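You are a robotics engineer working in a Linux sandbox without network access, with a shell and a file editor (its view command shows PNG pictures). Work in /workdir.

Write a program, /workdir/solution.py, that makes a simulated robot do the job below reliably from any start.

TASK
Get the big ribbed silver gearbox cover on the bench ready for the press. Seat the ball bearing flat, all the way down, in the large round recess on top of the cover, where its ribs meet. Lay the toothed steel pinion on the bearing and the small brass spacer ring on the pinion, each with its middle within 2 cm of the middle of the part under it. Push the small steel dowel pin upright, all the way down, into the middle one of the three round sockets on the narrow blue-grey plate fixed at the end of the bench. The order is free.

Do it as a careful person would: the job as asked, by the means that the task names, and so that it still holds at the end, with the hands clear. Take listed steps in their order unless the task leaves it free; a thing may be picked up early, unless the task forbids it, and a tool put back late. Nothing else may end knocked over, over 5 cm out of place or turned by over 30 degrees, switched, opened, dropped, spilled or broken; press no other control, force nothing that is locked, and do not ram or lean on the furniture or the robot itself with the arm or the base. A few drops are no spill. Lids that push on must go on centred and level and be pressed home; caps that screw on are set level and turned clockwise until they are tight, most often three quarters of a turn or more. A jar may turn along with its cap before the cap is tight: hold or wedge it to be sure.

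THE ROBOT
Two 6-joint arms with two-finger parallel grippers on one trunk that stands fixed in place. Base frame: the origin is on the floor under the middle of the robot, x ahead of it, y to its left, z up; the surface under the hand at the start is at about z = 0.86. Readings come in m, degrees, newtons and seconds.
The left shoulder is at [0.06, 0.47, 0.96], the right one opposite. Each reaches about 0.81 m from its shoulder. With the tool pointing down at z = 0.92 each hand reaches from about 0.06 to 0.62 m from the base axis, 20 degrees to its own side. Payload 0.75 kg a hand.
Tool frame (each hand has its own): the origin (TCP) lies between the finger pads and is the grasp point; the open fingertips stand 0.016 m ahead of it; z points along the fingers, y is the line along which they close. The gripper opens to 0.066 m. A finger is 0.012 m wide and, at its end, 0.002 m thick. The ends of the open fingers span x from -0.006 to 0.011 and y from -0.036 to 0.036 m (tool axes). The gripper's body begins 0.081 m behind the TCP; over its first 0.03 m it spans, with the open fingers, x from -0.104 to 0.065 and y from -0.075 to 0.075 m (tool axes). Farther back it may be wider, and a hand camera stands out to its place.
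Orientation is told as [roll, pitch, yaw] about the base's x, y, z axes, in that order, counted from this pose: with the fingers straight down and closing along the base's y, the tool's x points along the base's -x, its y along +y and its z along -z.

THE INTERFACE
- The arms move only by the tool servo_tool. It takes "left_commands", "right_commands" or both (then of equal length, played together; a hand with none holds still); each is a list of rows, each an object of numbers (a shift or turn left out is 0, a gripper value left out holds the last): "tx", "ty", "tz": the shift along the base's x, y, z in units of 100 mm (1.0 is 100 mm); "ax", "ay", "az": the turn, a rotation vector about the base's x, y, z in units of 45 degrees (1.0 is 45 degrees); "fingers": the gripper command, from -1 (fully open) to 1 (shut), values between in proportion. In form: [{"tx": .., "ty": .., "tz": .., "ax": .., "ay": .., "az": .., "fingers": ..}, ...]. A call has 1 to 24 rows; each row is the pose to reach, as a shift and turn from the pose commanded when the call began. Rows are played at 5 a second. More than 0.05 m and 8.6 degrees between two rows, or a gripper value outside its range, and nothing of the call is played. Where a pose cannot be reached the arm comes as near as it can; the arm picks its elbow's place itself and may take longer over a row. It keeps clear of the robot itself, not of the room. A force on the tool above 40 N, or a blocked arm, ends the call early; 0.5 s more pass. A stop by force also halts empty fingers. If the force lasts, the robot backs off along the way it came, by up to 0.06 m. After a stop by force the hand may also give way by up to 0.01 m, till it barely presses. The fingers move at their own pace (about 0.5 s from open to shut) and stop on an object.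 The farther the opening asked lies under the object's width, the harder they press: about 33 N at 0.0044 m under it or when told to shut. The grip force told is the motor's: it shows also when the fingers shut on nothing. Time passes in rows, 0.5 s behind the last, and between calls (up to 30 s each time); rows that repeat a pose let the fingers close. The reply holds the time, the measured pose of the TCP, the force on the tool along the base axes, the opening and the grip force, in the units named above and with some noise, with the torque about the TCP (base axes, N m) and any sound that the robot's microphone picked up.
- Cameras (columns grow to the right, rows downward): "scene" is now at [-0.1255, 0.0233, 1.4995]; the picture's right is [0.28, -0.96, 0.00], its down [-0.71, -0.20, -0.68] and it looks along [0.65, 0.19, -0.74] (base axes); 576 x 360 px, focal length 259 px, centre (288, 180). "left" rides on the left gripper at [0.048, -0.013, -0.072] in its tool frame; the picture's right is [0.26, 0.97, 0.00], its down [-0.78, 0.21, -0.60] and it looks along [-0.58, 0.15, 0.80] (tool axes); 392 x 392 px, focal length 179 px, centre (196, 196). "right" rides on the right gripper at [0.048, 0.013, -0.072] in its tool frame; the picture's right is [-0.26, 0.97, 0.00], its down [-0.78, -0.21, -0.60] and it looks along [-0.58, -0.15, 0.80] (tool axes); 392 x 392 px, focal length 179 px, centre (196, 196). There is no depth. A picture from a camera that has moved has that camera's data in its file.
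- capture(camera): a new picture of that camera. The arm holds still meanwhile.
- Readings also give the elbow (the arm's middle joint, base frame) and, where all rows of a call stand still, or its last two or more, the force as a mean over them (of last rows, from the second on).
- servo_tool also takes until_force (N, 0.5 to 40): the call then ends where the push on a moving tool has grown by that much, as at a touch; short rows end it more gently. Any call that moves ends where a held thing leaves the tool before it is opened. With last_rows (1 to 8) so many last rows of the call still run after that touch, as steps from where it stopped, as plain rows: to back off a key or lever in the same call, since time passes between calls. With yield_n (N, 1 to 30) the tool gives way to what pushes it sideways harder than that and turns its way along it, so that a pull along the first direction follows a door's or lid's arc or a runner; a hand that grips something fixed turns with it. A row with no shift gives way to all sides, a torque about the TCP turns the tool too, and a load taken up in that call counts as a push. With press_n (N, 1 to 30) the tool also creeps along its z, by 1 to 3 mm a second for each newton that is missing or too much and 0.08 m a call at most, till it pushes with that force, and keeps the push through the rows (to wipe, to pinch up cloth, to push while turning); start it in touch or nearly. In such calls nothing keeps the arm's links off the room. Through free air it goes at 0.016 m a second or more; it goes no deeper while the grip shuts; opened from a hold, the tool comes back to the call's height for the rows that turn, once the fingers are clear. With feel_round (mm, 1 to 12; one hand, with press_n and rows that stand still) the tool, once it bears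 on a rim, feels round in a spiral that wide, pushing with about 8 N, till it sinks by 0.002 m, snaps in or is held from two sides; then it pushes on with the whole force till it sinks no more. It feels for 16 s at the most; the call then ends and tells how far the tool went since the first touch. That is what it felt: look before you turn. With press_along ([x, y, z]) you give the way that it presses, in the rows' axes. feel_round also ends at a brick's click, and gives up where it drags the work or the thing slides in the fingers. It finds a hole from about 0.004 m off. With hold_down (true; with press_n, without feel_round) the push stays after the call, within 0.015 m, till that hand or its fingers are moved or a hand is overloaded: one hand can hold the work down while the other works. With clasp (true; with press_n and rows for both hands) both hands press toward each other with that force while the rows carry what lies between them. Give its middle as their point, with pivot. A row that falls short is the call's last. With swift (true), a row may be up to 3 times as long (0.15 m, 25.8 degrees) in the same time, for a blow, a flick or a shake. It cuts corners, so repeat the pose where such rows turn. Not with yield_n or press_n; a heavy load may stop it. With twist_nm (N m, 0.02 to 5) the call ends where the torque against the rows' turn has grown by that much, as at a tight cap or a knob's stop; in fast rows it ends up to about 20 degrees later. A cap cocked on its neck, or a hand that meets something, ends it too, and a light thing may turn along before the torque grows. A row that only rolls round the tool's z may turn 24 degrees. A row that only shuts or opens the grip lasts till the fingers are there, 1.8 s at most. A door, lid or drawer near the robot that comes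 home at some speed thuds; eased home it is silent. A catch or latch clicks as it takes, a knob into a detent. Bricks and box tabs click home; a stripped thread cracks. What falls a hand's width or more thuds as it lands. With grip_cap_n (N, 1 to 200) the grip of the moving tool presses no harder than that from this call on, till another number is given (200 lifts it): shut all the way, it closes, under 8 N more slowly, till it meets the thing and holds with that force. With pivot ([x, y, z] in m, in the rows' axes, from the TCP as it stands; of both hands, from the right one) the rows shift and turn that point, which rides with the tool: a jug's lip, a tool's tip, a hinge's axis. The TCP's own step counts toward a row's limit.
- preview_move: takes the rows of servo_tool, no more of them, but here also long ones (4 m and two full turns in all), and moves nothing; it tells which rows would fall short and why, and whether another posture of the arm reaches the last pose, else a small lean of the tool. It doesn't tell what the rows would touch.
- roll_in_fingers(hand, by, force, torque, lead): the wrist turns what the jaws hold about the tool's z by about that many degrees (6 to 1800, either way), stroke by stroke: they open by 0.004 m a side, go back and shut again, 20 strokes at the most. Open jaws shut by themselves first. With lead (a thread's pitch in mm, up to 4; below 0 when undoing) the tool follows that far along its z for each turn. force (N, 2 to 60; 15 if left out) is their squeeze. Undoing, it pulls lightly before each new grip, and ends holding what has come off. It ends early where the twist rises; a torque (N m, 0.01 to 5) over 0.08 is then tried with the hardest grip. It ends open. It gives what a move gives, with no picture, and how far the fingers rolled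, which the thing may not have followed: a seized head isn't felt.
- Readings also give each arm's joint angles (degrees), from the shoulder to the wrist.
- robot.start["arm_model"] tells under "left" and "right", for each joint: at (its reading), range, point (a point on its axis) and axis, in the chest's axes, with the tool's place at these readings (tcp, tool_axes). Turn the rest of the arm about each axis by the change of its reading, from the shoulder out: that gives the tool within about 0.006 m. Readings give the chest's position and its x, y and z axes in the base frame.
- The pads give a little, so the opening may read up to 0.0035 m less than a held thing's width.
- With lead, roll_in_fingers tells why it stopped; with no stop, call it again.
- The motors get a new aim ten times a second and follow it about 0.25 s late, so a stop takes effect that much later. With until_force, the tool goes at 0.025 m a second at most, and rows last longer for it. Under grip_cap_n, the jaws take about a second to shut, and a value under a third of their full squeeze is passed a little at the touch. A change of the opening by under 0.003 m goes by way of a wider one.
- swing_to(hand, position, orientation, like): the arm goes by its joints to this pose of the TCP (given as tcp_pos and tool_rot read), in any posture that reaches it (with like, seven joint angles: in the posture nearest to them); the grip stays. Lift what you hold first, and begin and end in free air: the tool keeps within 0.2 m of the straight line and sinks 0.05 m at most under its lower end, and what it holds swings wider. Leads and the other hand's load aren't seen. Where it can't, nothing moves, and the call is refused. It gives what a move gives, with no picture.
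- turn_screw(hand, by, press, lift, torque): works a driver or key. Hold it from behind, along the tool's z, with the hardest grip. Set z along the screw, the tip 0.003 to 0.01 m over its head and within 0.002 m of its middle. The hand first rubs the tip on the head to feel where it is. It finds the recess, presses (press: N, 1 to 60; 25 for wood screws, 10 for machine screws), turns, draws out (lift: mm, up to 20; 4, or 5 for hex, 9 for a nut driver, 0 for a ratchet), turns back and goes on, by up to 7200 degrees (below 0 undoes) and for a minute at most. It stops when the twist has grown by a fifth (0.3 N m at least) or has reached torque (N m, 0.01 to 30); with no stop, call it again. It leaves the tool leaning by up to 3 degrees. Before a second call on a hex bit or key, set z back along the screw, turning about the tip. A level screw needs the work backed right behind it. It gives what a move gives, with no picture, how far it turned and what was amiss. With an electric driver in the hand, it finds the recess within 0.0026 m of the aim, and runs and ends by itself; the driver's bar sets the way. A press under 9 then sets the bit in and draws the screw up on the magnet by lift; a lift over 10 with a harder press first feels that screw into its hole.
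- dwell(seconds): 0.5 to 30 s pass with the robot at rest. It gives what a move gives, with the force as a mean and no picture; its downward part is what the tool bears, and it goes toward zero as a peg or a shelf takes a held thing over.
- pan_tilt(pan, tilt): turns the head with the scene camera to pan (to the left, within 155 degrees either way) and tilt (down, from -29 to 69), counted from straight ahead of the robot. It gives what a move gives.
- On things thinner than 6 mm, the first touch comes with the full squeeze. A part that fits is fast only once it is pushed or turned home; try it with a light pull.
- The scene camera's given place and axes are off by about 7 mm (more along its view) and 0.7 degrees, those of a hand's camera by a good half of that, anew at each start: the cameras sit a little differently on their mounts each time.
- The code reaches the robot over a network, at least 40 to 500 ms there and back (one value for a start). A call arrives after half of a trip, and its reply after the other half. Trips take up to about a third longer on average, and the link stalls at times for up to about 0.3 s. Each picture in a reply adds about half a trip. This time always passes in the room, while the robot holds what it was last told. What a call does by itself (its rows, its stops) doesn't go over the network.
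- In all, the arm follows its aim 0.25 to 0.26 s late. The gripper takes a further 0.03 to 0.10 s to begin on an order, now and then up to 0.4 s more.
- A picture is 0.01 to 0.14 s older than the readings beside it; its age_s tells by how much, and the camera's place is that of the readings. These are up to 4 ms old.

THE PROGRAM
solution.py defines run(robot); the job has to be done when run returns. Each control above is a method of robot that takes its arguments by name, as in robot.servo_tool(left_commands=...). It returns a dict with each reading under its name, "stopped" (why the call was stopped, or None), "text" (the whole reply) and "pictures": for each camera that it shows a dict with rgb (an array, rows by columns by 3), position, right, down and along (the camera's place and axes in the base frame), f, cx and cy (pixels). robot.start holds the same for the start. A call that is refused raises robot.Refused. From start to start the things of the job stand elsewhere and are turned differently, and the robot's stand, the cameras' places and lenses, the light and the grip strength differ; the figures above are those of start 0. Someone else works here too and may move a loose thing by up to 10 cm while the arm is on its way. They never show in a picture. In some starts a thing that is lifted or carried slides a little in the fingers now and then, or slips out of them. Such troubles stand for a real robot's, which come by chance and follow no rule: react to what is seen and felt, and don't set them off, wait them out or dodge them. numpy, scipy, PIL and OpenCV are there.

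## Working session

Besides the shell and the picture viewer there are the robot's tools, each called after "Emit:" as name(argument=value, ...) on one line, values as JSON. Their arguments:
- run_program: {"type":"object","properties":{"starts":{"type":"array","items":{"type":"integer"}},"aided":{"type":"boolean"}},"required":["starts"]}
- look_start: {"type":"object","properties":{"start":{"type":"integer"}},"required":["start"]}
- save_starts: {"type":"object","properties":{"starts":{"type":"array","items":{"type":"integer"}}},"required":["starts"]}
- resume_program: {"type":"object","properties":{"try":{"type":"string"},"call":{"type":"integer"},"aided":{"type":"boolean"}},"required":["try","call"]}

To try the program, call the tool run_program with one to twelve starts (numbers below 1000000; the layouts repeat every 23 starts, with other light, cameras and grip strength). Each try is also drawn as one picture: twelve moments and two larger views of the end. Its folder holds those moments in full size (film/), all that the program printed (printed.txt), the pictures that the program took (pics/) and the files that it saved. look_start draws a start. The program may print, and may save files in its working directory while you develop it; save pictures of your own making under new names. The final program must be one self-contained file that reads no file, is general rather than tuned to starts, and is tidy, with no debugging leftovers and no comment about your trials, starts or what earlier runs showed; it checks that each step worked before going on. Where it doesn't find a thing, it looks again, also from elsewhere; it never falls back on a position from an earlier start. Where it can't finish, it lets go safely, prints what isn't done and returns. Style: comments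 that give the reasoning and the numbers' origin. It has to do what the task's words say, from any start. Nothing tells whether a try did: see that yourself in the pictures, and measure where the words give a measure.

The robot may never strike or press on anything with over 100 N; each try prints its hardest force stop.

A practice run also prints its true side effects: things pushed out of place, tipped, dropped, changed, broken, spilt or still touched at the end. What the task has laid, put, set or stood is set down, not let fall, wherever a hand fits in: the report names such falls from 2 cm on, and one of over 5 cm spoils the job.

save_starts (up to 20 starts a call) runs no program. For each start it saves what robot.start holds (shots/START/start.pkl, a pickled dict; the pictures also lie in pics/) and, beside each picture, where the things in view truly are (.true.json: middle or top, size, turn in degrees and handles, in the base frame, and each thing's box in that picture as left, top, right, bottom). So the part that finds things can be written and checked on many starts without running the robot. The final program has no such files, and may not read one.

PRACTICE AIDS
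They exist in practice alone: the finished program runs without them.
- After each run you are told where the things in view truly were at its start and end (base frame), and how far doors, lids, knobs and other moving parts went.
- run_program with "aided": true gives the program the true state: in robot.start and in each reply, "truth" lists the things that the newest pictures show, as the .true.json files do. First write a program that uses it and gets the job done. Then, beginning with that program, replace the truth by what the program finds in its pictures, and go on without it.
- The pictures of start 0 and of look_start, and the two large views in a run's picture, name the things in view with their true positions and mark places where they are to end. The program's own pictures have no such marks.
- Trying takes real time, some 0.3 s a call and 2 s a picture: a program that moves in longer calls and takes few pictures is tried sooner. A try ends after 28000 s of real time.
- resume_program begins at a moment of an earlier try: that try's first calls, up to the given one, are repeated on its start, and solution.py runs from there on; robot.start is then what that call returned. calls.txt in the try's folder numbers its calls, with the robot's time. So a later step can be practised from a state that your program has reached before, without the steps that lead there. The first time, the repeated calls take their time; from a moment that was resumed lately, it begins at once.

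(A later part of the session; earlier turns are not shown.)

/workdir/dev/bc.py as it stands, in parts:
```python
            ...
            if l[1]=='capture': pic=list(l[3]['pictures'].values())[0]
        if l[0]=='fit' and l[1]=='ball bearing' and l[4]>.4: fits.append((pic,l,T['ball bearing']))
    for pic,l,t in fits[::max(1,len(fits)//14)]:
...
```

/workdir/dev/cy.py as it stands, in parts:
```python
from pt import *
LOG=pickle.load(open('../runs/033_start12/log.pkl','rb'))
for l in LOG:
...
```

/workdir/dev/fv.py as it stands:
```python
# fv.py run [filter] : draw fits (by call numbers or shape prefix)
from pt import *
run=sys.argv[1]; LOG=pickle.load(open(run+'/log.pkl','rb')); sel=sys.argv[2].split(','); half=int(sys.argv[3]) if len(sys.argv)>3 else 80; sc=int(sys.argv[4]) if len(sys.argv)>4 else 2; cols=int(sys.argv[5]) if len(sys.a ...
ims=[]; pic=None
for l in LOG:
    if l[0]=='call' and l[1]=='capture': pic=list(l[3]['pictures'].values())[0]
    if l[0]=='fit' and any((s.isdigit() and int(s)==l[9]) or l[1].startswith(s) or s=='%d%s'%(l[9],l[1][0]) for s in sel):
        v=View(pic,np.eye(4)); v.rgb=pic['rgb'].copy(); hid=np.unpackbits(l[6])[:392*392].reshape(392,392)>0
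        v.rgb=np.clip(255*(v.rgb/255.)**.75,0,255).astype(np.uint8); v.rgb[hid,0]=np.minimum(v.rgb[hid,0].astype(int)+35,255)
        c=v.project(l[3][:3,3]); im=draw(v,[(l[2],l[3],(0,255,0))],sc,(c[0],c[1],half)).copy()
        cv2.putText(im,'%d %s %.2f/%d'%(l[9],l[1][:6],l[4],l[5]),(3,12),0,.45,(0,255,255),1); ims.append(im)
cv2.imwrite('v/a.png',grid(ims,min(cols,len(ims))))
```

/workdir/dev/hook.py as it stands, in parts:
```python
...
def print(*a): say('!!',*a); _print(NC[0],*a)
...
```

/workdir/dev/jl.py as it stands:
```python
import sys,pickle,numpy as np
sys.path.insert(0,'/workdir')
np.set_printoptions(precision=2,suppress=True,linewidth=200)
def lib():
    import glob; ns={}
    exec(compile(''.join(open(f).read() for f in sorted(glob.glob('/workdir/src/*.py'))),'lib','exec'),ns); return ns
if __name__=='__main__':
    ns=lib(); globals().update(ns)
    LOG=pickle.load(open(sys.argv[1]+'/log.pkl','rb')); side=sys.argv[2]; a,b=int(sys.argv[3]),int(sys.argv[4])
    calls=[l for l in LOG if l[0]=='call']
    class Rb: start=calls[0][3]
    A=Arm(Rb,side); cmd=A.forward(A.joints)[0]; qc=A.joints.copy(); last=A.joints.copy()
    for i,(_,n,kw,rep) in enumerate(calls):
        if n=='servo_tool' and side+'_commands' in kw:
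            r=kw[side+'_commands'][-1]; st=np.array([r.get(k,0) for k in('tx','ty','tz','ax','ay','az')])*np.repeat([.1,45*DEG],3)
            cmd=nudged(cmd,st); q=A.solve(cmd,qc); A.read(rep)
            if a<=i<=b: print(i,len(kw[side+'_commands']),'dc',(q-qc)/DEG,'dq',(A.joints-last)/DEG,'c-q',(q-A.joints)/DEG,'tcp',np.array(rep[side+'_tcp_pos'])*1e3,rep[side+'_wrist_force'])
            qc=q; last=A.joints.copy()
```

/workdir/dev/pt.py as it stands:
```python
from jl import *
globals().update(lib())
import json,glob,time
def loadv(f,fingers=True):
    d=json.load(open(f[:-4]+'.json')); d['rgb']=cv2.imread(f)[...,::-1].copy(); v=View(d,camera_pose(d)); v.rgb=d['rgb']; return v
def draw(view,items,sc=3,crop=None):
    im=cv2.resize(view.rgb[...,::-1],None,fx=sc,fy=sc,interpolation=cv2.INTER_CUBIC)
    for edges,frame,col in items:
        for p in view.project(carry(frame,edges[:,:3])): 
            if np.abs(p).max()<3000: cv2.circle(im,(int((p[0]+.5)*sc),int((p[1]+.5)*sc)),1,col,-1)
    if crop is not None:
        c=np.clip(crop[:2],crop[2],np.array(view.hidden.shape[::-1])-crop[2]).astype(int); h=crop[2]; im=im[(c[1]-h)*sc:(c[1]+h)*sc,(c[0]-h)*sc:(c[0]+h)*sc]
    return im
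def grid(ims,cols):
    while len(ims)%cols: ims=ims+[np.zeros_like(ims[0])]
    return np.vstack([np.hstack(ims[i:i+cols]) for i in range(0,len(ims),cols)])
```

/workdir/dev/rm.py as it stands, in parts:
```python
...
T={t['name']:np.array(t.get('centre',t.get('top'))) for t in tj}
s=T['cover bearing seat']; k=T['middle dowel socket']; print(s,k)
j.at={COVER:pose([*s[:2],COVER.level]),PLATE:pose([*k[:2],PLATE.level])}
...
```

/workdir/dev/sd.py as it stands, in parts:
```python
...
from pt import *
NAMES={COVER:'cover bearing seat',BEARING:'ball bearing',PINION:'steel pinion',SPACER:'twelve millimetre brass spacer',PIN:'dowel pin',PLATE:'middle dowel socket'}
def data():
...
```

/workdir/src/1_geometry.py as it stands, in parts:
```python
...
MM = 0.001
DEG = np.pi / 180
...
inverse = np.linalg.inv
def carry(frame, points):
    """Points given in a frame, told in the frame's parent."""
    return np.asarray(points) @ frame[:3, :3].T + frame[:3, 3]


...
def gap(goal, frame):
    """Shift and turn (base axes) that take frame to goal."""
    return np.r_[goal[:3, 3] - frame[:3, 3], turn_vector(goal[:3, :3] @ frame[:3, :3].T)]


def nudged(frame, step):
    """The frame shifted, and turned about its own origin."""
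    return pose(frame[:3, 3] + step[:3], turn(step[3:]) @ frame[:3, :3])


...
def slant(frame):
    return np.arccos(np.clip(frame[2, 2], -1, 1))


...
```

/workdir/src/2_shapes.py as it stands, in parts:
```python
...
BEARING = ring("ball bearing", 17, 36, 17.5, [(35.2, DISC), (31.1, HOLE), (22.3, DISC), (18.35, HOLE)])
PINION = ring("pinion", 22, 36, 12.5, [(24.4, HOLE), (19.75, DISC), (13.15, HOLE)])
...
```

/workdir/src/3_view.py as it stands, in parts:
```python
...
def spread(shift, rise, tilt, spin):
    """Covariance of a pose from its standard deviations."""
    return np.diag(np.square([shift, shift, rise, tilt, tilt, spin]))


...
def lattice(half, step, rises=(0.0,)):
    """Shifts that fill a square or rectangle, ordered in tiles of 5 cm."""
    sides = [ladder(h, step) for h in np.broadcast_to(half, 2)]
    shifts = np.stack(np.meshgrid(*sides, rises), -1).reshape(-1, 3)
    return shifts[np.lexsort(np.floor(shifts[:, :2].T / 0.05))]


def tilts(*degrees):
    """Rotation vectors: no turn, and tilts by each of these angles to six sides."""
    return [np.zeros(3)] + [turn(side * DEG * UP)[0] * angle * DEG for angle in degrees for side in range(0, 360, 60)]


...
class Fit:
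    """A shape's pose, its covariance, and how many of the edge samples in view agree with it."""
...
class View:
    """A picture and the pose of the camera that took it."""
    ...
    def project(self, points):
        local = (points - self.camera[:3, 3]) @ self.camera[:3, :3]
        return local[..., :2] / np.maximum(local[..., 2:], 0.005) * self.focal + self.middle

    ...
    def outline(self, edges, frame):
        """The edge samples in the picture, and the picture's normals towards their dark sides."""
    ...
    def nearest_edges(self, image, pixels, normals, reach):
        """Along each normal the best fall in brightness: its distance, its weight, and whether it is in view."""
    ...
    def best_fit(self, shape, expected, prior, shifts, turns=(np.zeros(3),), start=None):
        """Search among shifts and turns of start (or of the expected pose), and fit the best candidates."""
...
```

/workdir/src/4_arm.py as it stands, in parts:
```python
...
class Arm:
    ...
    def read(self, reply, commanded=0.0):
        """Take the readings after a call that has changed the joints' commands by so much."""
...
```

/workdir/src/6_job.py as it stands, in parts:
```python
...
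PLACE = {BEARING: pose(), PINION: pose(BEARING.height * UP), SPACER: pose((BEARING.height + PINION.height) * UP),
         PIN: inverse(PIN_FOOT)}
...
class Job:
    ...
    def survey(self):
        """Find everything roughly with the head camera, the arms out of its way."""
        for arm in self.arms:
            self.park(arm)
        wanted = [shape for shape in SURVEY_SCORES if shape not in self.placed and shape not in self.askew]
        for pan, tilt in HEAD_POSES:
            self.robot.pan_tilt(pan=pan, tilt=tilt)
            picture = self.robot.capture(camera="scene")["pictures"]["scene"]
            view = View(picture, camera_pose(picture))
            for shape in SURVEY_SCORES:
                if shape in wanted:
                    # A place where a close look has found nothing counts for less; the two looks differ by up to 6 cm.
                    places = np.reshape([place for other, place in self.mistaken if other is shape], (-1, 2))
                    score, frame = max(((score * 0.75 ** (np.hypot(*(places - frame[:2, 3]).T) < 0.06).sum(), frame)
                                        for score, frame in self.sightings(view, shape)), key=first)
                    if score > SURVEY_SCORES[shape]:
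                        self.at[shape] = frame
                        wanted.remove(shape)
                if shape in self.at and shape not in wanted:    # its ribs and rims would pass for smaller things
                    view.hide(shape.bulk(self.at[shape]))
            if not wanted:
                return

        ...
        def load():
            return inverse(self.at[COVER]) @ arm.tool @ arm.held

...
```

View /workdir/v/a.png

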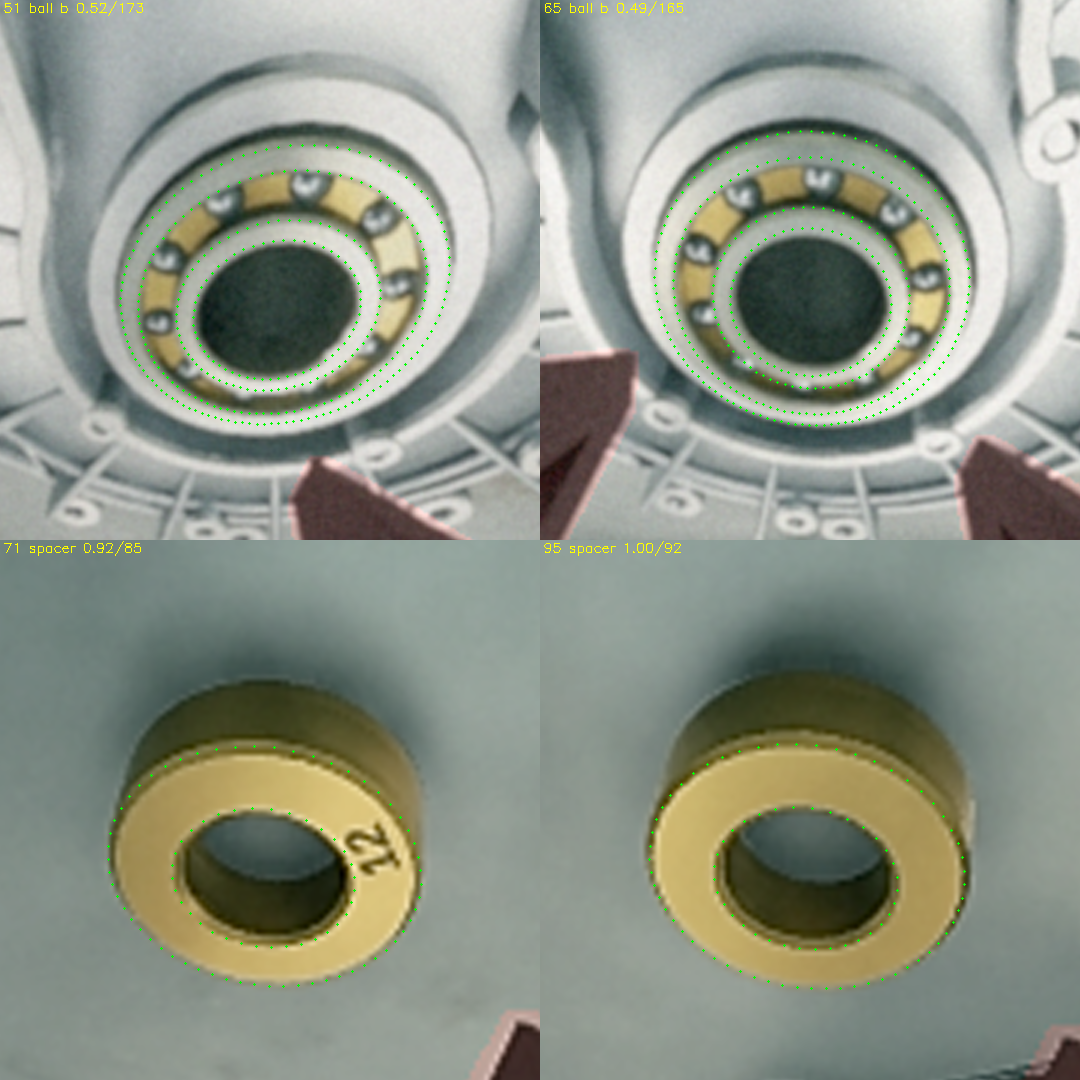

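View /workdir/v/b.png

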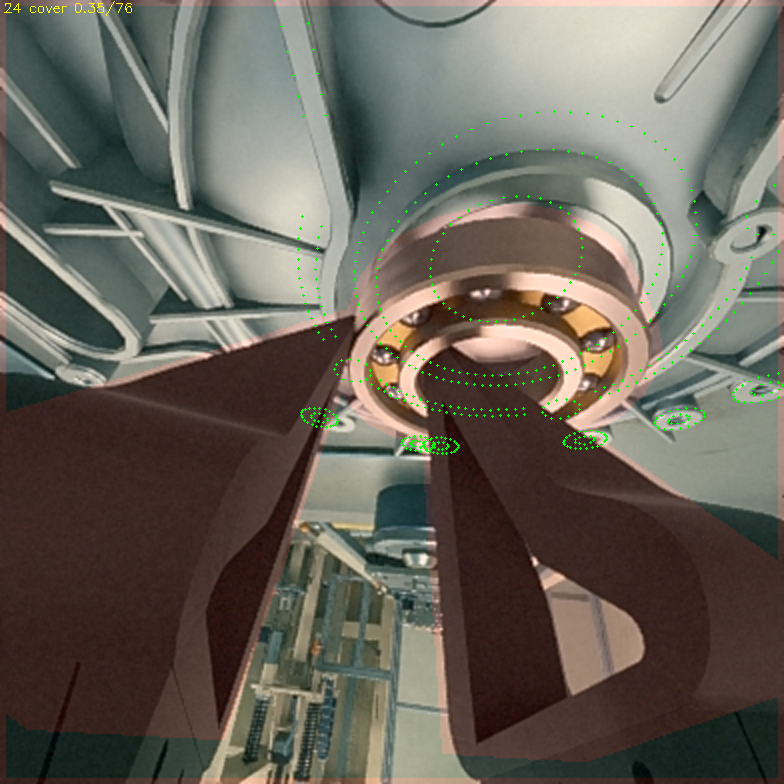

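```bash
cd /workdir/dev
cat > si.py <<'E'
# dataset: pictures of the bearing in/at the seat, not held, with the cover fit from the same picture
from pt import *
out=[]
for r in sorted(glob.glob('../runs/02[1-5]_start*')+glob.glob('../runs/03[02-9]_start*')):
    LOG=pickle.load(open(r+'/log.pkl','rb')); pic=None; T={}; b=None; n=0; w=0
    for l in LOG:
        if l[0]=='call':
            for t in l[3].get('truth') or []: T[t['name']]=t
            w=l[3].get('left_grip_width',w)
            if l[1]=='capture': pic=list(l[3]['pictures'].values())[0]; b=None; side=l[2]['camera']
        if l[0]=='fit' and l[1]=='ball bearing': b=l
        if l[0]=='fit' and l[1]=='cover' and w>.06 and l[4]>.6 and side=='left' and 'ball bearing' in T and T['steel pinion']['centre'][2]<.9:
            t=T['ball bearing']; s=T['cover bearing seat']['top']; d=np.subtract(t['centre'],s)
            if b is not None and np.hypot(*d[:2])<.02 and n<5: out.append((r[8:],l[9],pic,b[6],b[7],l[7]@l[3],l[7],d,t['tilt'])); n+=1; b=None
            elif b is None and np.hypot(*d[:2])>.1 and l[9]<9 and (not out or out[-1][:2]!=(r[8:],l[9])): out.append((r[8:],l[9],pic,l[6],l[7],l[7]@l[3],l[7],d,-1))
pickle.dump(out,open('si.pkl','wb')); print(len(out))
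E
python3 si.py; cat > si2.py <<'E'
from pt import *
rows=[]
for r,n,pic,hid,cam,cov,cam2,d,tilt in pickle.load(open('si.pkl','rb')):
    v=View(pic,cam2); v.hidden=np.unpackbits(hid)[:392*392].reshape(392,392)>0; g=v.grey.copy(); o=[]
    for k in (0,.8):
        v.grey=g-k*np.maximum(v.yellow,0); v.gradients={}
        f=v.best_fit(BEARING,cov,spread(8*MM,5*MM,5*DEG,DEG),lattice(.03,1.5*MM,np.arange(-6,10,3)*MM),tilts(9))
        h=v.best_fit(BEARING,cov,spread(.3*MM,.5*MM,.2*DEG,DEG),lattice(.0016,1.5*MM))
        m=inverse(cov)@f.pose; m2=inverse(cov)@h.pose
        o.append((f.share,np.hypot(*m[:2,3])/MM,m[2,3]/MM,slant(m)/DEG,h.share,np.hypot(*m2[:2,3])/MM,m2[2,3]/MM,slant(m2)/DEG))
    rows.append((r,n,round(d[2]*1e3),tilt,np.linalg.norm((inverse(cam2)@cov)[:3,3]),np.array(o)))
pickle.dump(rows,open('si2.pkl','wb'))
E
timeout 560 python3 si2.py; cat > si3.py <<'E'
from pt import *
rows=pickle.load(open('si2.pkl','rb'))
for name,sel in (('seated',lambda r:r[3] in (0,180) and r[2]<=9),('empty',lambda r:r[3]==-1)):
    a=np.array([r[5] for r in rows if sel(r)]); print(name,len(a))
    for k in (0,1): print(np.percentile(a[:,k],[0,5,95,100],0))
for r in rows:
    if r[3]!=-1 and (not(r[3] in (0,180) and r[2]<=9) or r[5][1,0]<.66 or r[5][1,3]>3): print(*r[:4],'%.2f'%r[4],r[5][1])
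E
python3 si3.py
```

```text
164
seated 74
[[ 0.5   0.03 -4.27  0.12  0.44  0.04 -1.02  0.  ]
 [ 0.54  0.12 -3.14  0.22  0.5   0.09 -0.86  0.02]
 [ 0.86  1.51 -0.02  2.    0.84  0.39 -0.09  0.19]
 [ 0.9   1.84  0.14  2.24  0.88  0.43 -0.01  0.22]]
[[ 0.5   0.05 -4.23  0.06  0.44  0.04 -1.02  0.01]
 [ 0.53  0.09 -3.02  0.2   0.52  0.08 -0.89  0.03]
 [ 0.86  1.49  0.01  1.86  0.84  0.38 -0.08  0.18]
 [ 0.9   1.86  0.12  6.27  0.87  0.43  0.    0.21]]
empty 51
[[ 0.    0.   -6.85  0.    0.    0.   -0.22  0.  ]
 [ 0.    0.   -0.43  0.    0.    0.    0.    0.  ]
 [ 0.34  9.92 14.6  12.87  0.19  0.36  0.72  0.04]
 [ 0.55 25.52 15.01 16.86  0.21  0.39  0.76  0.04]]
[[ 0.    0.   -2.14  0.    0.    0.   -0.22  0.  ]
 [ 0.    0.    0.    0.    0.    0.    0.    0.  ]
 [ 0.33  9.87 14.22 11.98  0.2   0.35  0.71  0.04]
 [ 0.55 25.38 14.97 16.52  0.21  0.39  0.75  0.05]]
021_start0 104 14 8 0.14 [0.81 0.62 4.45 7.83 0.4  1.08 2.14 0.06]
021_start0 117 14 8 0.20 [0.83 0.75 3.85 8.13 0.44 0.79 1.56 0.04]
021_start0 131 14 8 0.20 [0.82 0.7  3.58 8.09 0.44 0.74 1.49 0.04]
021_start0 145 14 8 0.20 [0.83 0.84 3.17 7.96 0.47 0.82 1.57 0.06]
021_start0 159 14 8 0.20 [0.83 0.7  3.46 7.83 0.46 0.79 1.56 0.05]
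021_start3 71 14 6 0.15 [0.88 0.44 5.04 5.36 0.41 1.19 2.49 0.12]
021_start3 83 14 6 0.22 [0.87 1.56 2.97 6.33 0.49 0.99 1.9  0.09]
021_start3 97 14 6 0.22 [0.86 1.37 3.   6.12 0.49 0.99 1.94 0.08]
021_start3 111 14 6 0.22 [0.88 1.61 2.87 6.27 0.55 1.1  2.04 0.11]
021_start3 125 14 6 0.22 [0.82 1.18 3.26 6.38 0.49 0.96 1.84 0.08]
021_start7 94 16 11 0.14 [ 0.85  1.48  7.02 11.59  0.31  0.91  0.11  0.13]
021_start7 107 16 11 0.20 [ 0.99  2.38  5.78 12.49  0.46  0.76  0.06  0.11]
021_start7 121 16 11 0.20 [ 0.99  2.21  6.   12.39  0.46  0.78  0.07  0.11]
021_start7 135 16 11 0.20 [ 0.98  2.28  5.97 12.57  0.47  0.75  0.08  0.11]
021_start7 149 16 11 0.20 [ 0.99  2.39  5.9  12.85  0.46  0.72 -0.01  0.11]
022_start0 42 16 11 0.15 [0.71 0.6  6.47 9.92 0.29 0.72 2.04 0.04]
022_start0 49 16 11 0.16 [ 0.71  1.35  5.3  11.66  0.23  0.57  1.61  0.02]
022_start0 56 16 11 0.15 [ 0.69  0.91  6.17 10.72  0.25  0.58  1.86  0.04]
022_start0 63 16 11 0.16 [ 0.68  1.47  5.66 12.14  0.25  0.65  1.84  0.04]
022_start0 70 16 11 0.15 [ 0.68  0.8   6.2  10.66  0.22  0.55  1.49  0.03]
022_start13 61 16 11 0.15 [ 0.78  1.19  6.63 11.19  0.2   0.81  2.08  0.06]
022_start13 68 15 10 0.16 [0.66 0.76 5.7  9.76 0.25 0.56 1.73 0.04]
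022_start13 75 15 10 0.16 [0.73 0.82 5.87 9.42 0.22 0.47 1.55 0.05]
022_start13 82 15 10 0.16 [0.7  0.68 5.96 9.24 0.23 0.51 1.65 0.04]
022_start13 89 15 10 0.16 [0.72 0.88 5.89 9.47 0.23 0.47 1.57 0.04]
022_start3 34 16 8 0.16 [0.82 0.36 5.98 7.21 0.25 0.67 1.98 0.06]
024_start0 63 15 10 0.14 [0.8  1.15 5.99 9.83 0.37 0.98 2.19 0.03]
024_start0 71 15 10 0.16 [0.71 0.52 5.62 9.14 0.3  0.57 1.68 0.02]
024_start0 79 15 10 0.16 [0.69 0.73 5.63 9.43 0.31 0.59 1.68 0.02]
024_start0 97 15 10 0.20 [0.75 0.48 4.46 9.63 0.31 0.62 1.36 0.02]
024_start0 111 15 10 0.20 [0.76 0.46 4.38 9.47 0.3  0.56 1.17 0.02]
032_start1 38 19 16 0.20 [ 0.68  4.8   7.63 17.23  0.22  0.39  0.88  0.01]
032_start4 38 15 10 0.21 [ 0.71  0.56  3.7  10.68  0.26  0.43  0.85  0.03]
032_start5 52 22 14 0.20 [ 0.98 14.27 11.2  13.9   0.17  0.28 -0.37  0.06]
032_start5 66 22 14 0.20 [ 0.98 14.14 11.31 13.75  0.17  0.29 -0.38  0.05]
032_start5 80 22 14 0.20 [ 0.98 14.16 11.38 13.92  0.17  0.3  -0.37  0.05]
032_start5 94 22 14 0.20 [ 0.97 14.26 11.18 13.87  0.15  0.27 -0.33  0.05]
032_start5 108 22 14 0.20 [ 0.99 14.31 11.29 13.99  0.19  0.32 -0.43  0.06]
032_start6 220 15 10 0.21 [ 0.87  1.37  4.68 10.54  0.28  0.52  1.1   0.01]
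033_start10 38 9 0 0.15 [ 0.65  0.31 -1.35  0.45  0.64  0.15 -0.96  0.06]
034_start18 51 9 0 0.15 [ 0.53  0.35 -0.91  1.27  0.53  0.19 -0.79  0.1 ]
034_start18 65 9 0 0.14 [ 0.51  1.86 -0.8   6.27  0.44  0.28 -0.65  0.01]
034_start18 90 9 0 0.15 [ 0.51  0.77 -2.4   2.4   0.46  0.21 -0.78  0.07]
034_start18 115 9 0 0.15 [ 0.54  0.35 -2.24  1.93  0.47  0.21 -1.02  0.07]
034_start18 140 9 0 0.14 [ 0.5   0.23 -1.39  0.52  0.49  0.19 -0.75  0.09]
```

```bash
cd /workdir/dev; cat > bl.py <<'E'
from pt import *
def fit(self, shape, frame, expected, prior, reaches):
    image = cv2.GaussianBlur(self.grey + 0.8 * self.yellow * shape.brass, (0, 0), 0.6)
    stiffness = np.zeros((7,7)); stiffness[:6,:6]=inverse(prior); stiffness[6,6]=1/self.sd**2; bloom=0
    for reach in reaches:
        edges = self.edges(shape, frame)
        pixels, normals = self.outline(edges, frame)
        distance, weight, seen = self.nearest_edges(image, pixels+bloom*normals, normals, reach)
        found = pixels + (bloom+distance[:, None]) * normals
        for width in (reach / 2, reach / 3, reach / 4, reach / 4):
            points = carry(frame, edges[:, :3])
            miss = ((found - self.project(points)) * normals).sum(1)-bloom
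            local = (points - self.camera[:3, 3]) @ self.camera[:3, :3]
            depth = np.maximum(local[:, 2:], 0.005)
            slope = np.c_[normals, -(normals * local[:, :2]).sum(1, keepdims=True) / depth]
            slope = slope * self.focal / depth @ self.camera[:3, :3].T
            jacobian = np.c_[slope, np.cross(points - frame[:3, 3], slope),np.ones(len(miss))]
            trust = weight / (1 + (miss / width) ** 2) ** 2 / 0.7 ** 2
            cover = inverse(jacobian.T @ (jacobian * trust[:, None]) + stiffness)
            step=cover @ (jacobian.T @ (trust * miss) + stiffness @ np.r_[gap(expected, frame),-bloom])
            frame = nudged(frame, step[:6]); bloom+=step[6]
    f=Fit(frame, cover[:6,:6], int(((weight > 0.2) & (np.abs(miss) < 0.8)).sum()), int(seen.sum())); f.bloom=bloom; return f
View.fit=fit
rows=[]
for r,n,pic,hid,cam,cov,cam2,d,tilt in pickle.load(open('si.pkl','rb')):
    if tilt not in (0,180) or d[2]>.01: continue
    v=View(pic,cam2); v.hidden=np.unpackbits(hid)[:392*392].reshape(392,392)>0; o=[]
    for v.sd in (.001,.5):
        f=v.best_fit(BEARING,cov,spread(8*MM,5*MM,5*DEG,DEG),lattice(.004,1.5*MM,np.arange(-6,10,3)*MM))
        m=inverse(cov)@f.pose
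        o.append((f.share,np.hypot(*m[:2,3])/MM,m[2,3]/MM,slant(m)/DEG,f.bloom))
    rows.append(o)
    if '18' in r[-2:]: print(r,n,*np.array(o))
a=np.array(rows)
for k in (0,1): print(np.percentile(a[:,k],[0,5,50,95,100],0))
E
python3 bl.py
```

```text
034_start18 51 [ 0.52  0.31 -0.99  1.27  0.  ] [ 0.57  1.04 -1.85  2.82  0.69]
034_start18 65 [ 0.49  0.28 -2.01  2.02  0.  ] [ 0.59  1.93 -2.6   3.69  0.71]
034_start18 90 [ 0.51  0.67 -2.29  2.23 -0.  ] [ 0.62  2.23 -2.96  3.61  0.75]
034_start18 115 [ 0.54  0.3  -2.2   1.91 -0.  ] [ 0.65  1.72 -2.92  3.1   0.72]
034_start18 140 [ 0.51  0.72 -2.07  2.13  0.  ] [ 0.6   2.38 -2.86  3.86  0.78]
[[ 0.49  0.03 -4.31  0.14 -0.  ]
 [ 0.53  0.12 -3.13  0.19 -0.  ]
 [ 0.75  0.73 -1.51  0.7   0.  ]
 [ 0.86  1.51 -0.02  2.03  0.  ]
 [ 0.9   1.87  0.13  2.23  0.  ]]
[[ 0.57  0.06 -5.35  0.01 -0.3 ]
 [ 0.62  0.19 -3.92  0.37 -0.2 ]
 [ 0.78  1.14 -2.06  0.79  0.11]
 [ 0.86  2.64  0.11  3.08  0.7 ]
 [ 0.91  2.98  0.24  3.86  0.78]]
```

```bash
cd /workdir/dev; cat > si4.py <<'E'
from pt import *
o=[]
for r,n,pic,hid,cam,cov,cam2,d,tilt in pickle.load(open('si.pkl','rb'))[::2]:
    if tilt not in (0,180) or d[2]>.01: continue
    v=View(pic,cam2); v.hidden=np.unpackbits(hid)[:392*392].reshape(392,392)>0
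    p=cov@PLACE[PINION]; f=v.best_fit(PINION,p,spread(8*MM,5*MM,5*DEG,DEG),lattice(.03,1.5*MM,np.arange(-6,10,3)*MM),tilts(9)); m=inverse(p)@f.pose
    o.append((f.share,np.hypot(*m[:2,3])/MM,m[2,3]/MM,slant(m)/DEG))
o=np.array(o); print(o[np.argsort(-o[:,0])[:8]])
E
python3 si4.py; cd ..; for k in "pinion" "spacer" "pin's top"; do echo $k; cat runs/03[34]_*/trace.txt | grep -B3 "PLACED" | grep "fit $k" | sed -E 's/.* ([01]\.[0-9]+)\/.*/\1/' | sort | head -5 | xargs; done; grep -h "PLACED \(pinion\|spacer\)" runs/03[34]_*/trace.txt | sed -E 's/[][]/ /g' | awk '{n=($3=="pinion")?4:5; z=$(n+2)-(n==4?17:39); if(z<lo[n])lo[n]=z; if(z>hi[n])hi[n]=z; if($(n+3)>t[n])t[n]=$(n+3)} END{for(n=4;n<6;n++)print lo[n],hi[n],t[n]}'; grep -h "fit pin's top" -A3 runs/03[34]_*/trace.txt | grep -B3 PLACED | grep top | cut -c1-120
```

```text
[[ 0.58 21.   14.    0.32]
 [ 0.57 16.62  4.59  4.04]
 [ 0.56 13.53  6.15  7.83]
 [ 0.55 15.25  7.37  6.48]
 [ 0.55 13.69  6.65  5.63]
 [ 0.55 18.02  7.12  3.6 ]
 [ 0.54 18.38 11.85  3.99]
 [ 0.53 20.59 13.04  1.81]]
pinion
0.82 0.84 0.84 0.84 0.88
spacer
0.68 0.73 0.76 0.76 0.76
pin's top
1.00 1.00 1.00 1.00 1.00
-3.1 0.1 1.3
-5.9  2.1
186    fit pin's top 1.00/48 [ 631.4 -160.5  915.7] 0.2 d [ 0.7 -0.3 -2.3 -0.1  0.2  0. ] 
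153    fit pin's top 1.00/48 [ 634.6 -154.3  918.1] 0.1 d [ 0.1 -0.6 -0.1  0.  -0.1  0. ] 
133    fit pin's top 1.00/48 [ 621.7 -137.6  917.3] 0.0 d [-0.3  0.6 -0.8 -0.  -0.   0. ] 
151    fit pin's top 1.00/48 [ 626.8 -166.6  917.2] 0.2 d [ 0.  -0.4 -0.7 -0.  -0.1  0. ] 
158    fit pin's top 1.00/48 [ 620.8 -160.3  918.7] 0.1 d [ 0.5 -0.2  0.9 -0.1 -0.1 -0. ] 
148    fit pin's top 1.00/48 [ 637.9 -173.   916.9] 0.1 d [ 0.2 -0.1 -1.1 -0.1  0.  -0. ] 
141    fit pin's top 1.00/48 [ 628.7 -151.7  916.9] 0.1 d [ 0.1 -0.4 -1.2 -0.  -0.   0. ] 
148    fit pin's top 1.00/48 [ 622.3 -144.3  917.4] 0.1 d [ 0.6 -0.5 -0.6 -0.1 -0.  -0. ] 
180    fit pin's top 1.00/48 [ 619.1 -139.   916.9] 0.1 d [-0.   0.5 -1.2 -0.1  0.1 -0. ] 
161    fit pin's top 1.00/48 [ 573.5 -193.1  918.6] 0.1 d [ 0.1 -0.4  0.5 -0.1 -0.   0. ] 
137    fit pin's top 1.00/48 [ 622.5 -151.3  917.1] 0.2 d [-0.5 -0.3 -0.8 -0.  -0.2 -0. ] 
400    fit pin's top 1.00/48 [ 615.4 -145.   915.6] 0.1 d [-0.1 -0.  -2.3 -0.1  0.1 -0. ] 
257    fit pin's top 1.00/48 [ 624.6 -145.5  917.1] 0.1 d [-0.1  0.6 -0.9 -0.  -0.   0. ] 
147    fit pin's top 1.00/48 [ 587.2 -161.6  917.7] 0.1 d [ 0.4 -0.5 -0.6  0.   0.1 -0. ] 
166    fit pin's top 1.00/48 [ 622.5 -166.5  916.9] 0.1 d [-0.6 -0.1 -1.1  0.  -0.1 -0. ] 
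175    fit pin's top 1.00/48 [ 627.8 -148.2  917.3] 0.2 d [ 0.8  0.5 -0.7 -0.1  0.1  0. ] 
144    fit pin's top 1.00/48 [ 631.4 -108.6  917.3] 0.1 d [ 0.5 -0.4 -0.7 -0.1  0.   0. ] 
186    fit pin's top 1.00/48 [ 571.5 -192.8  916.2] 0.1 d [-0.1  0.8 -1.9  0.   0.1  0. ] 
```

```bash
cd /workdir; awk '$1>=125 && $1<=215' runs/034_start17/trace.txt | grep -v -E "survey|trim|fit socket" | cut -c1-175 | head -70
```

```text
126      rel [ 0.2  0.3 28.4] [ 0.8 -0.2] w 10.5 F [-0.2, -1.2, -2.0]
127    sink 14.4 -> 4.7 [-3.0, -0.5, 7.6]
129    fit pin's top 1.00/26 [ 618.3 -145.1  949.7] 0.6 d [ 0.   0.4 -0.  -0.1  0.1 -0. ] 
130      rel [ 2.2 -1.2 31.2] [0.4 0.3] w 10.5 F [3.0, 2.3, -2.0]
132      rel [ 0.1  0.2 27.4] [0.9 0.7] w 10.5 F [0.8, 0.4, -0.3]
133    sink 13.4 -> 4.0 [-12.8, -10.6, 4.6]
135    fit pin's top 1.00/26 [ 616.8 -143.5  948.1] 1.6 d [ 0.   0.3 -0.  -0.1  0.2 -0. ] 
136      rel [ 1.4 -0.1 29.9] [0.8 1.2] w 10.5 F [7.6, 5.5, 0.5]
142      rel [ 0.9  0.3 27.5] [1.2 0.5] w 10.5 F [3.1, 1.9, 0.0]
143    sink 13.5 -> 4.3 [-2.7, -2.0, 8.1]
145    fit pin's top 1.00/26 [ 618.6 -141.2  949.1] 1.1 d [ 0.   0.3 -0.  -0.1  0.1 -0. ] 
146      rel [ 2.9  2.8 30.9] [0.6 0.7] w 10.5 F [12.8, 10.6, 2.4]
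155      rel [-1.5 -0.4 28.1] [ 2.3 -0.6] w 10.5 F [0.6, 0.5, -2.4]
156    sink 14.1 -> 4.7 [-9.1, -5.6, 7.1]
158    fit pin's top 1.00/26 [ 617.2 -145.9  946. ] 2.3 d [ 0.   0.3 -0.  -0.1  0.1  0. ] 
159      rel [-0.  -1.3 27.9] [ 2.2 -0.2] w 10.5 F [13.9, 9.8, 1.7]
168      rel [ 0.5  0.1 29.9] [1.7 0.1] w 10.5 F [3.0, 1.9, -1.3]
177      rel [ 0.7  0.4 28.9] [1.8 0.2] w 10.5 F [1.8, 2.7, -0.6]
186      rel [-0.7  1.9 28.7] [1.7 1.2] w 10.5 F [5.1, 4.1, 1.9]
189      rel [-0.1  1.  29. ] [1.8 0.6] w 10.5 F [5.7, 4.1, 1.0]
190    sink 15.0 -> 6.0 [-11.2, -8.3, 5.3]
192    fit pin's top 1.00/26 [ 617.8 -140.1  946.5] 1.9 d [ 0.   0.3 -0.  -0.1  0.1  0. ] 
193      rel [ 1.2  3.6 28.5] [1.6 0.7] w 10.5 F [3.0, 3.2, -0.9]
198      rel [ 0.5 -1.  27. ] [2.3 0.2] w 10.5 F [8.5, 7.3, 2.1]
199    sink 13.0 -> 3.8 [-8.3, -4.9, 7.3]
201    fit pin's top 1.00/26 [ 618.3 -144.   947.2] 2.5 d [ 0.   0.3 -0.  -0.1  0.1  0. ] 
202      rel [ 0.2  0.6 28.5] [2.4 0.3] w 10.5 F [6.5, 5.0, 0.8]
211      rel [ 2.2 -1.3 28.2] [2.2 0.2] w 10.5 F [-4.3, -3.5, -2.6]
```

```bash
cd /workdir; grep -E "fit dowel|grasp dowel|PLACED dowel" runs/034_start17/trace.txt | cut -c1-175; awk '$1>=100 && $1<=330' runs/034_start17/trace.txt | grep -B1 sink | grep rel | cut -c1-50 | xargs -d'\n' -n3; python3 dev/fv.py runs/034_start17 $(grep "fit dowel" runs/034_start17/trace.txt | awk '{print $1"d"}' | sed -n '4p;$p' | paste -sd,),126s,130s 70 4 2
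```

```text
105    fit dowel pin 0.70/63 [429.4 -58.  866. ] 0.0 x[57.3  0.1 -0. ] d [ 3.8 -6.5 -0.  -0.   0.   0.1] T[0.445, -0.06, 0.866]/90
105 grasp dowel pin 0 room 56
109    fit dowel pin 0.53/48 [423.1 -58.4 866. ] 0.0 x[57.3  2.  -0. ] d [-6.3 -0.4 -0.  -0.   0.   1.9] T[0.445, -0.06, 0.866]/90
113    fit dowel pin 0.93/84 [431.  -58.6 863.8] 0.0 x[57.3  0.7 -0. ] d [ 7.9 -0.2 -0.1 -0.   0.  -1.3] T[0.445, -0.06, 0.866]/90
119    fit dowel pin 0.93/50 [518.7 -83.4 934.4] 93.0 x[  3.1   0.1 -57.2] d [ 1.6  0.4 -1.4  0.8 -3.6  0. ] T[0.532, -0.089, 0.936]/3
345    fit dowel pin 0.76/68 [319.4  -6.1 866. ] 0.0 x[53.6 20.1 -0. ] d [ 4.  -6.6 -0.  -0.   0.   0.6] T[0.336, -0.005, 0.866]/90
345 grasp dowel pin 0 room 108
349    fit dowel pin 0.52/47 [312.5  -8.9 865.9] 0.0 x[53.8 19.6 -0. ] d [-6.9 -2.8 -0.  -0.   0.  -0.5] T[0.336, -0.005, 0.866]/90
353    fit dowel pin 0.96/86 [320.7  -6.8 862.7] 0.1 x[53.3 20.9 -0.1] d [ 8.2  2.1 -0.1 -0.   0.1  1.4] T[0.336, -0.005, 0.866]/90
369    fit dowel pin 0.76/68 [321.6 -18.7 866. ] 0.0 x[55.4 14.7 -0. ] d [ 5.4 -6.6 -0.  -0.   0.   4.9] T[0.338, -0.016, 0.866]/90
369 grasp dowel pin 0 room 108
373    fit dowel pin 0.54/49 [313.9 -19.9 866. ] 0.0 x[55.4 14.8 -0. ] d [-7.7 -1.2 -0.  -0.   0.   0.1] T[0.338, -0.016, 0.866]/90
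377    fit dowel pin 0.96/86 [322.8 -19.  862.6] 0.1 x[55.3 14.9 -0.1] d [ 8.9  0.9 -0.1 -0.   0.1  0.1] T[0.338, -0.016, 0.866]/90
383    fit dowel pin 1.00/56 [516.5 -84.6 929.9] 98.2 x[  8.2   1.  -56.7] d [  4.7   1.2  -0.2   2.8 -10.9   0.2] T[0.532, -0.088, 0.931]/8
400 PLACED dowel pin [ 0.  0. 25.] 90.0 x[  0.    0.  -57.3] T[0.63, -0.15, 0.893]/0
126      rel [ 0.2  0.3 28.4] [ 0.8 -0.2] w 10.5 F 132      rel [ 0.1  0.2 27.4] [0.9 0.7] w 10.5 F [ 142      rel [ 0.9  0.3 27.5] [1.2 0.5] w 10.5 F [
155      rel [-1.5 -0.4 28.1] [ 2.3 -0.6] w 10.5 F 189      rel [-0.1  1.  29. ] [1.8 0.6] w 10.5 F [ 198      rel [ 0.5 -1.  27. ] [2.3 0.2] w 10.5 F [
220      rel [ 1.7  0.5 28.9] [ 2.2 -0.2] w 10.5 F 236      rel [-2.  -0.6 27.7] [0.1 0.1] w 10.5 F [ 243      rel [-0.3  0.  29.1] [ 0.  -0.4] w 10.5 F
255      rel [ 0.3 -0.  29.1] [ 0.2 -0.6] w 10.5 F 260      rel [ 0.6  0.2 28.9] [ 0.4 -0.1] w 10.5 F 268      rel [-1.1 -0.4 27.2] [0.7 0. ] w 10.5 F [
279      rel [-0.1  0.9 29.7] [0.6 0.1] w 10.5 F [ 287      rel [ 0.  -0.7 29.1] [1.1 0.1] w 10.5 F [ 300      rel [ 1.7 -0.1 26.7] [1.1 0. ] w 10.5 F [
322      rel [-1.6 -0.3 28.1] [1.7 1.4] w 10.5 F [
```

View /workdir/v/a.png

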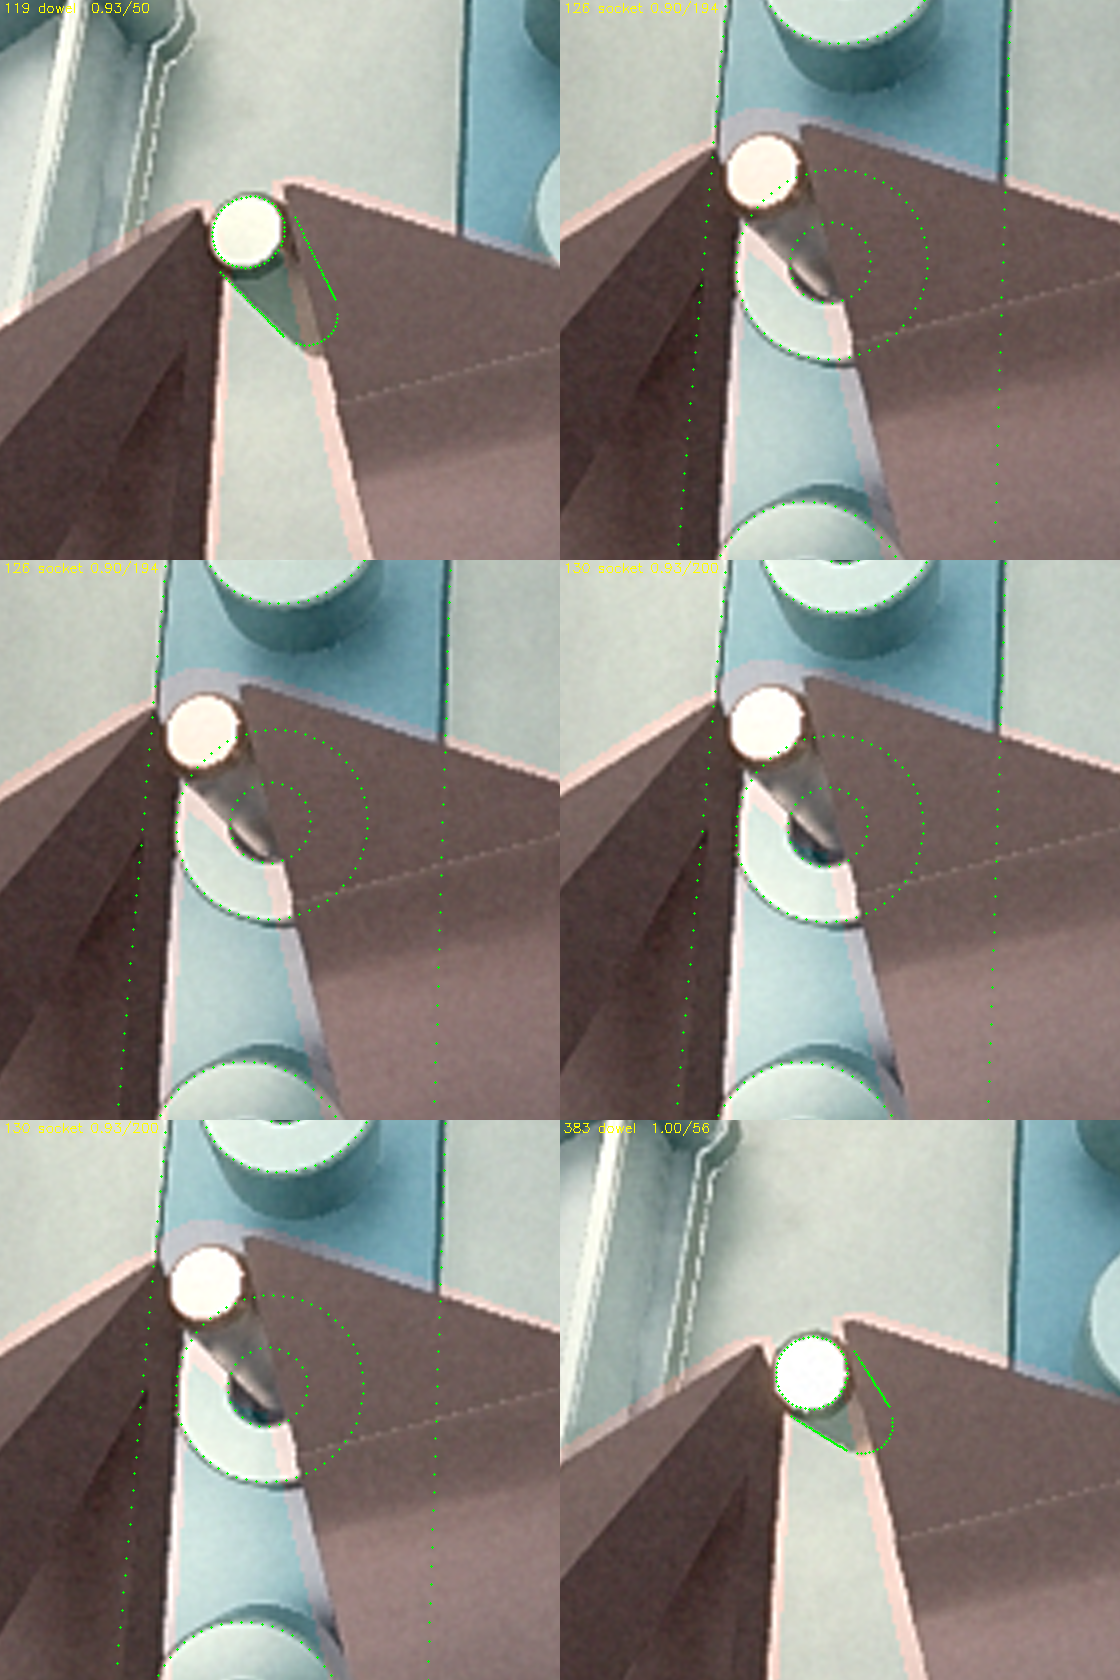

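```bash
cd /workdir; cat > dev/ph.py <<'E'
from pt import *
ims=[]; data=[]
for r in sorted(glob.glob('runs/03[3-9]_start*')):
    LOG=pickle.load(open(r+'/log.pkl','rb')); tr=open(r+'/trace.txt').read().split('\n')
    for l in LOG:
        if l[0]=='call':
            if l[1]=='capture': pic=list(l[3]['pictures'].values())[0]
            T={t['name']:t for t in l[3].get('truth') or []}
        if l[0]=='fit' and l[1]=='dowel pin' and abs((l[7]@l[3])[2,0])>.7:
            n=0
            for s in tr:
                if s[:4].strip().isdigit() and int(s[:4])>l[9]:
                    if 'fit dowel' in s or 'PLACED' in s or '!!' in s: break
                    if ' sink ' in s and float(s.split()[2])<20: n+=1
            v=View(pic,np.eye(4)); v.rgb=pic['rgb'].copy(); hid=np.unpackbits(l[6])[:392*392].reshape(392,392)>0
            v.rgb[hid,0]=np.minimum(v.rgb[hid,0].astype(int)+25,255)
            c=v.project(carry(l[3],[.012,0,0])); im=draw(v,[(l[2][::2],l[3],(0,255,0))],4,(c[0],c[1],30)).copy()
            cv2.putText(im,'%s %d %.2f n%d t%s'%(r[7:].replace('_start','/'),l[9],l[4],n,T.get('dowel pin',{}).get('tilt')),(3,12),0,.45,(0,0,255),1); ims.append(im); data.append((r,l,pic,n))
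cv2.imwrite('v/a.png',grid(ims,6)); pickle.dump(data,open('dev/ph.pkl','wb'))
E
python3 dev/ph.py
```

```text
(no output)
```

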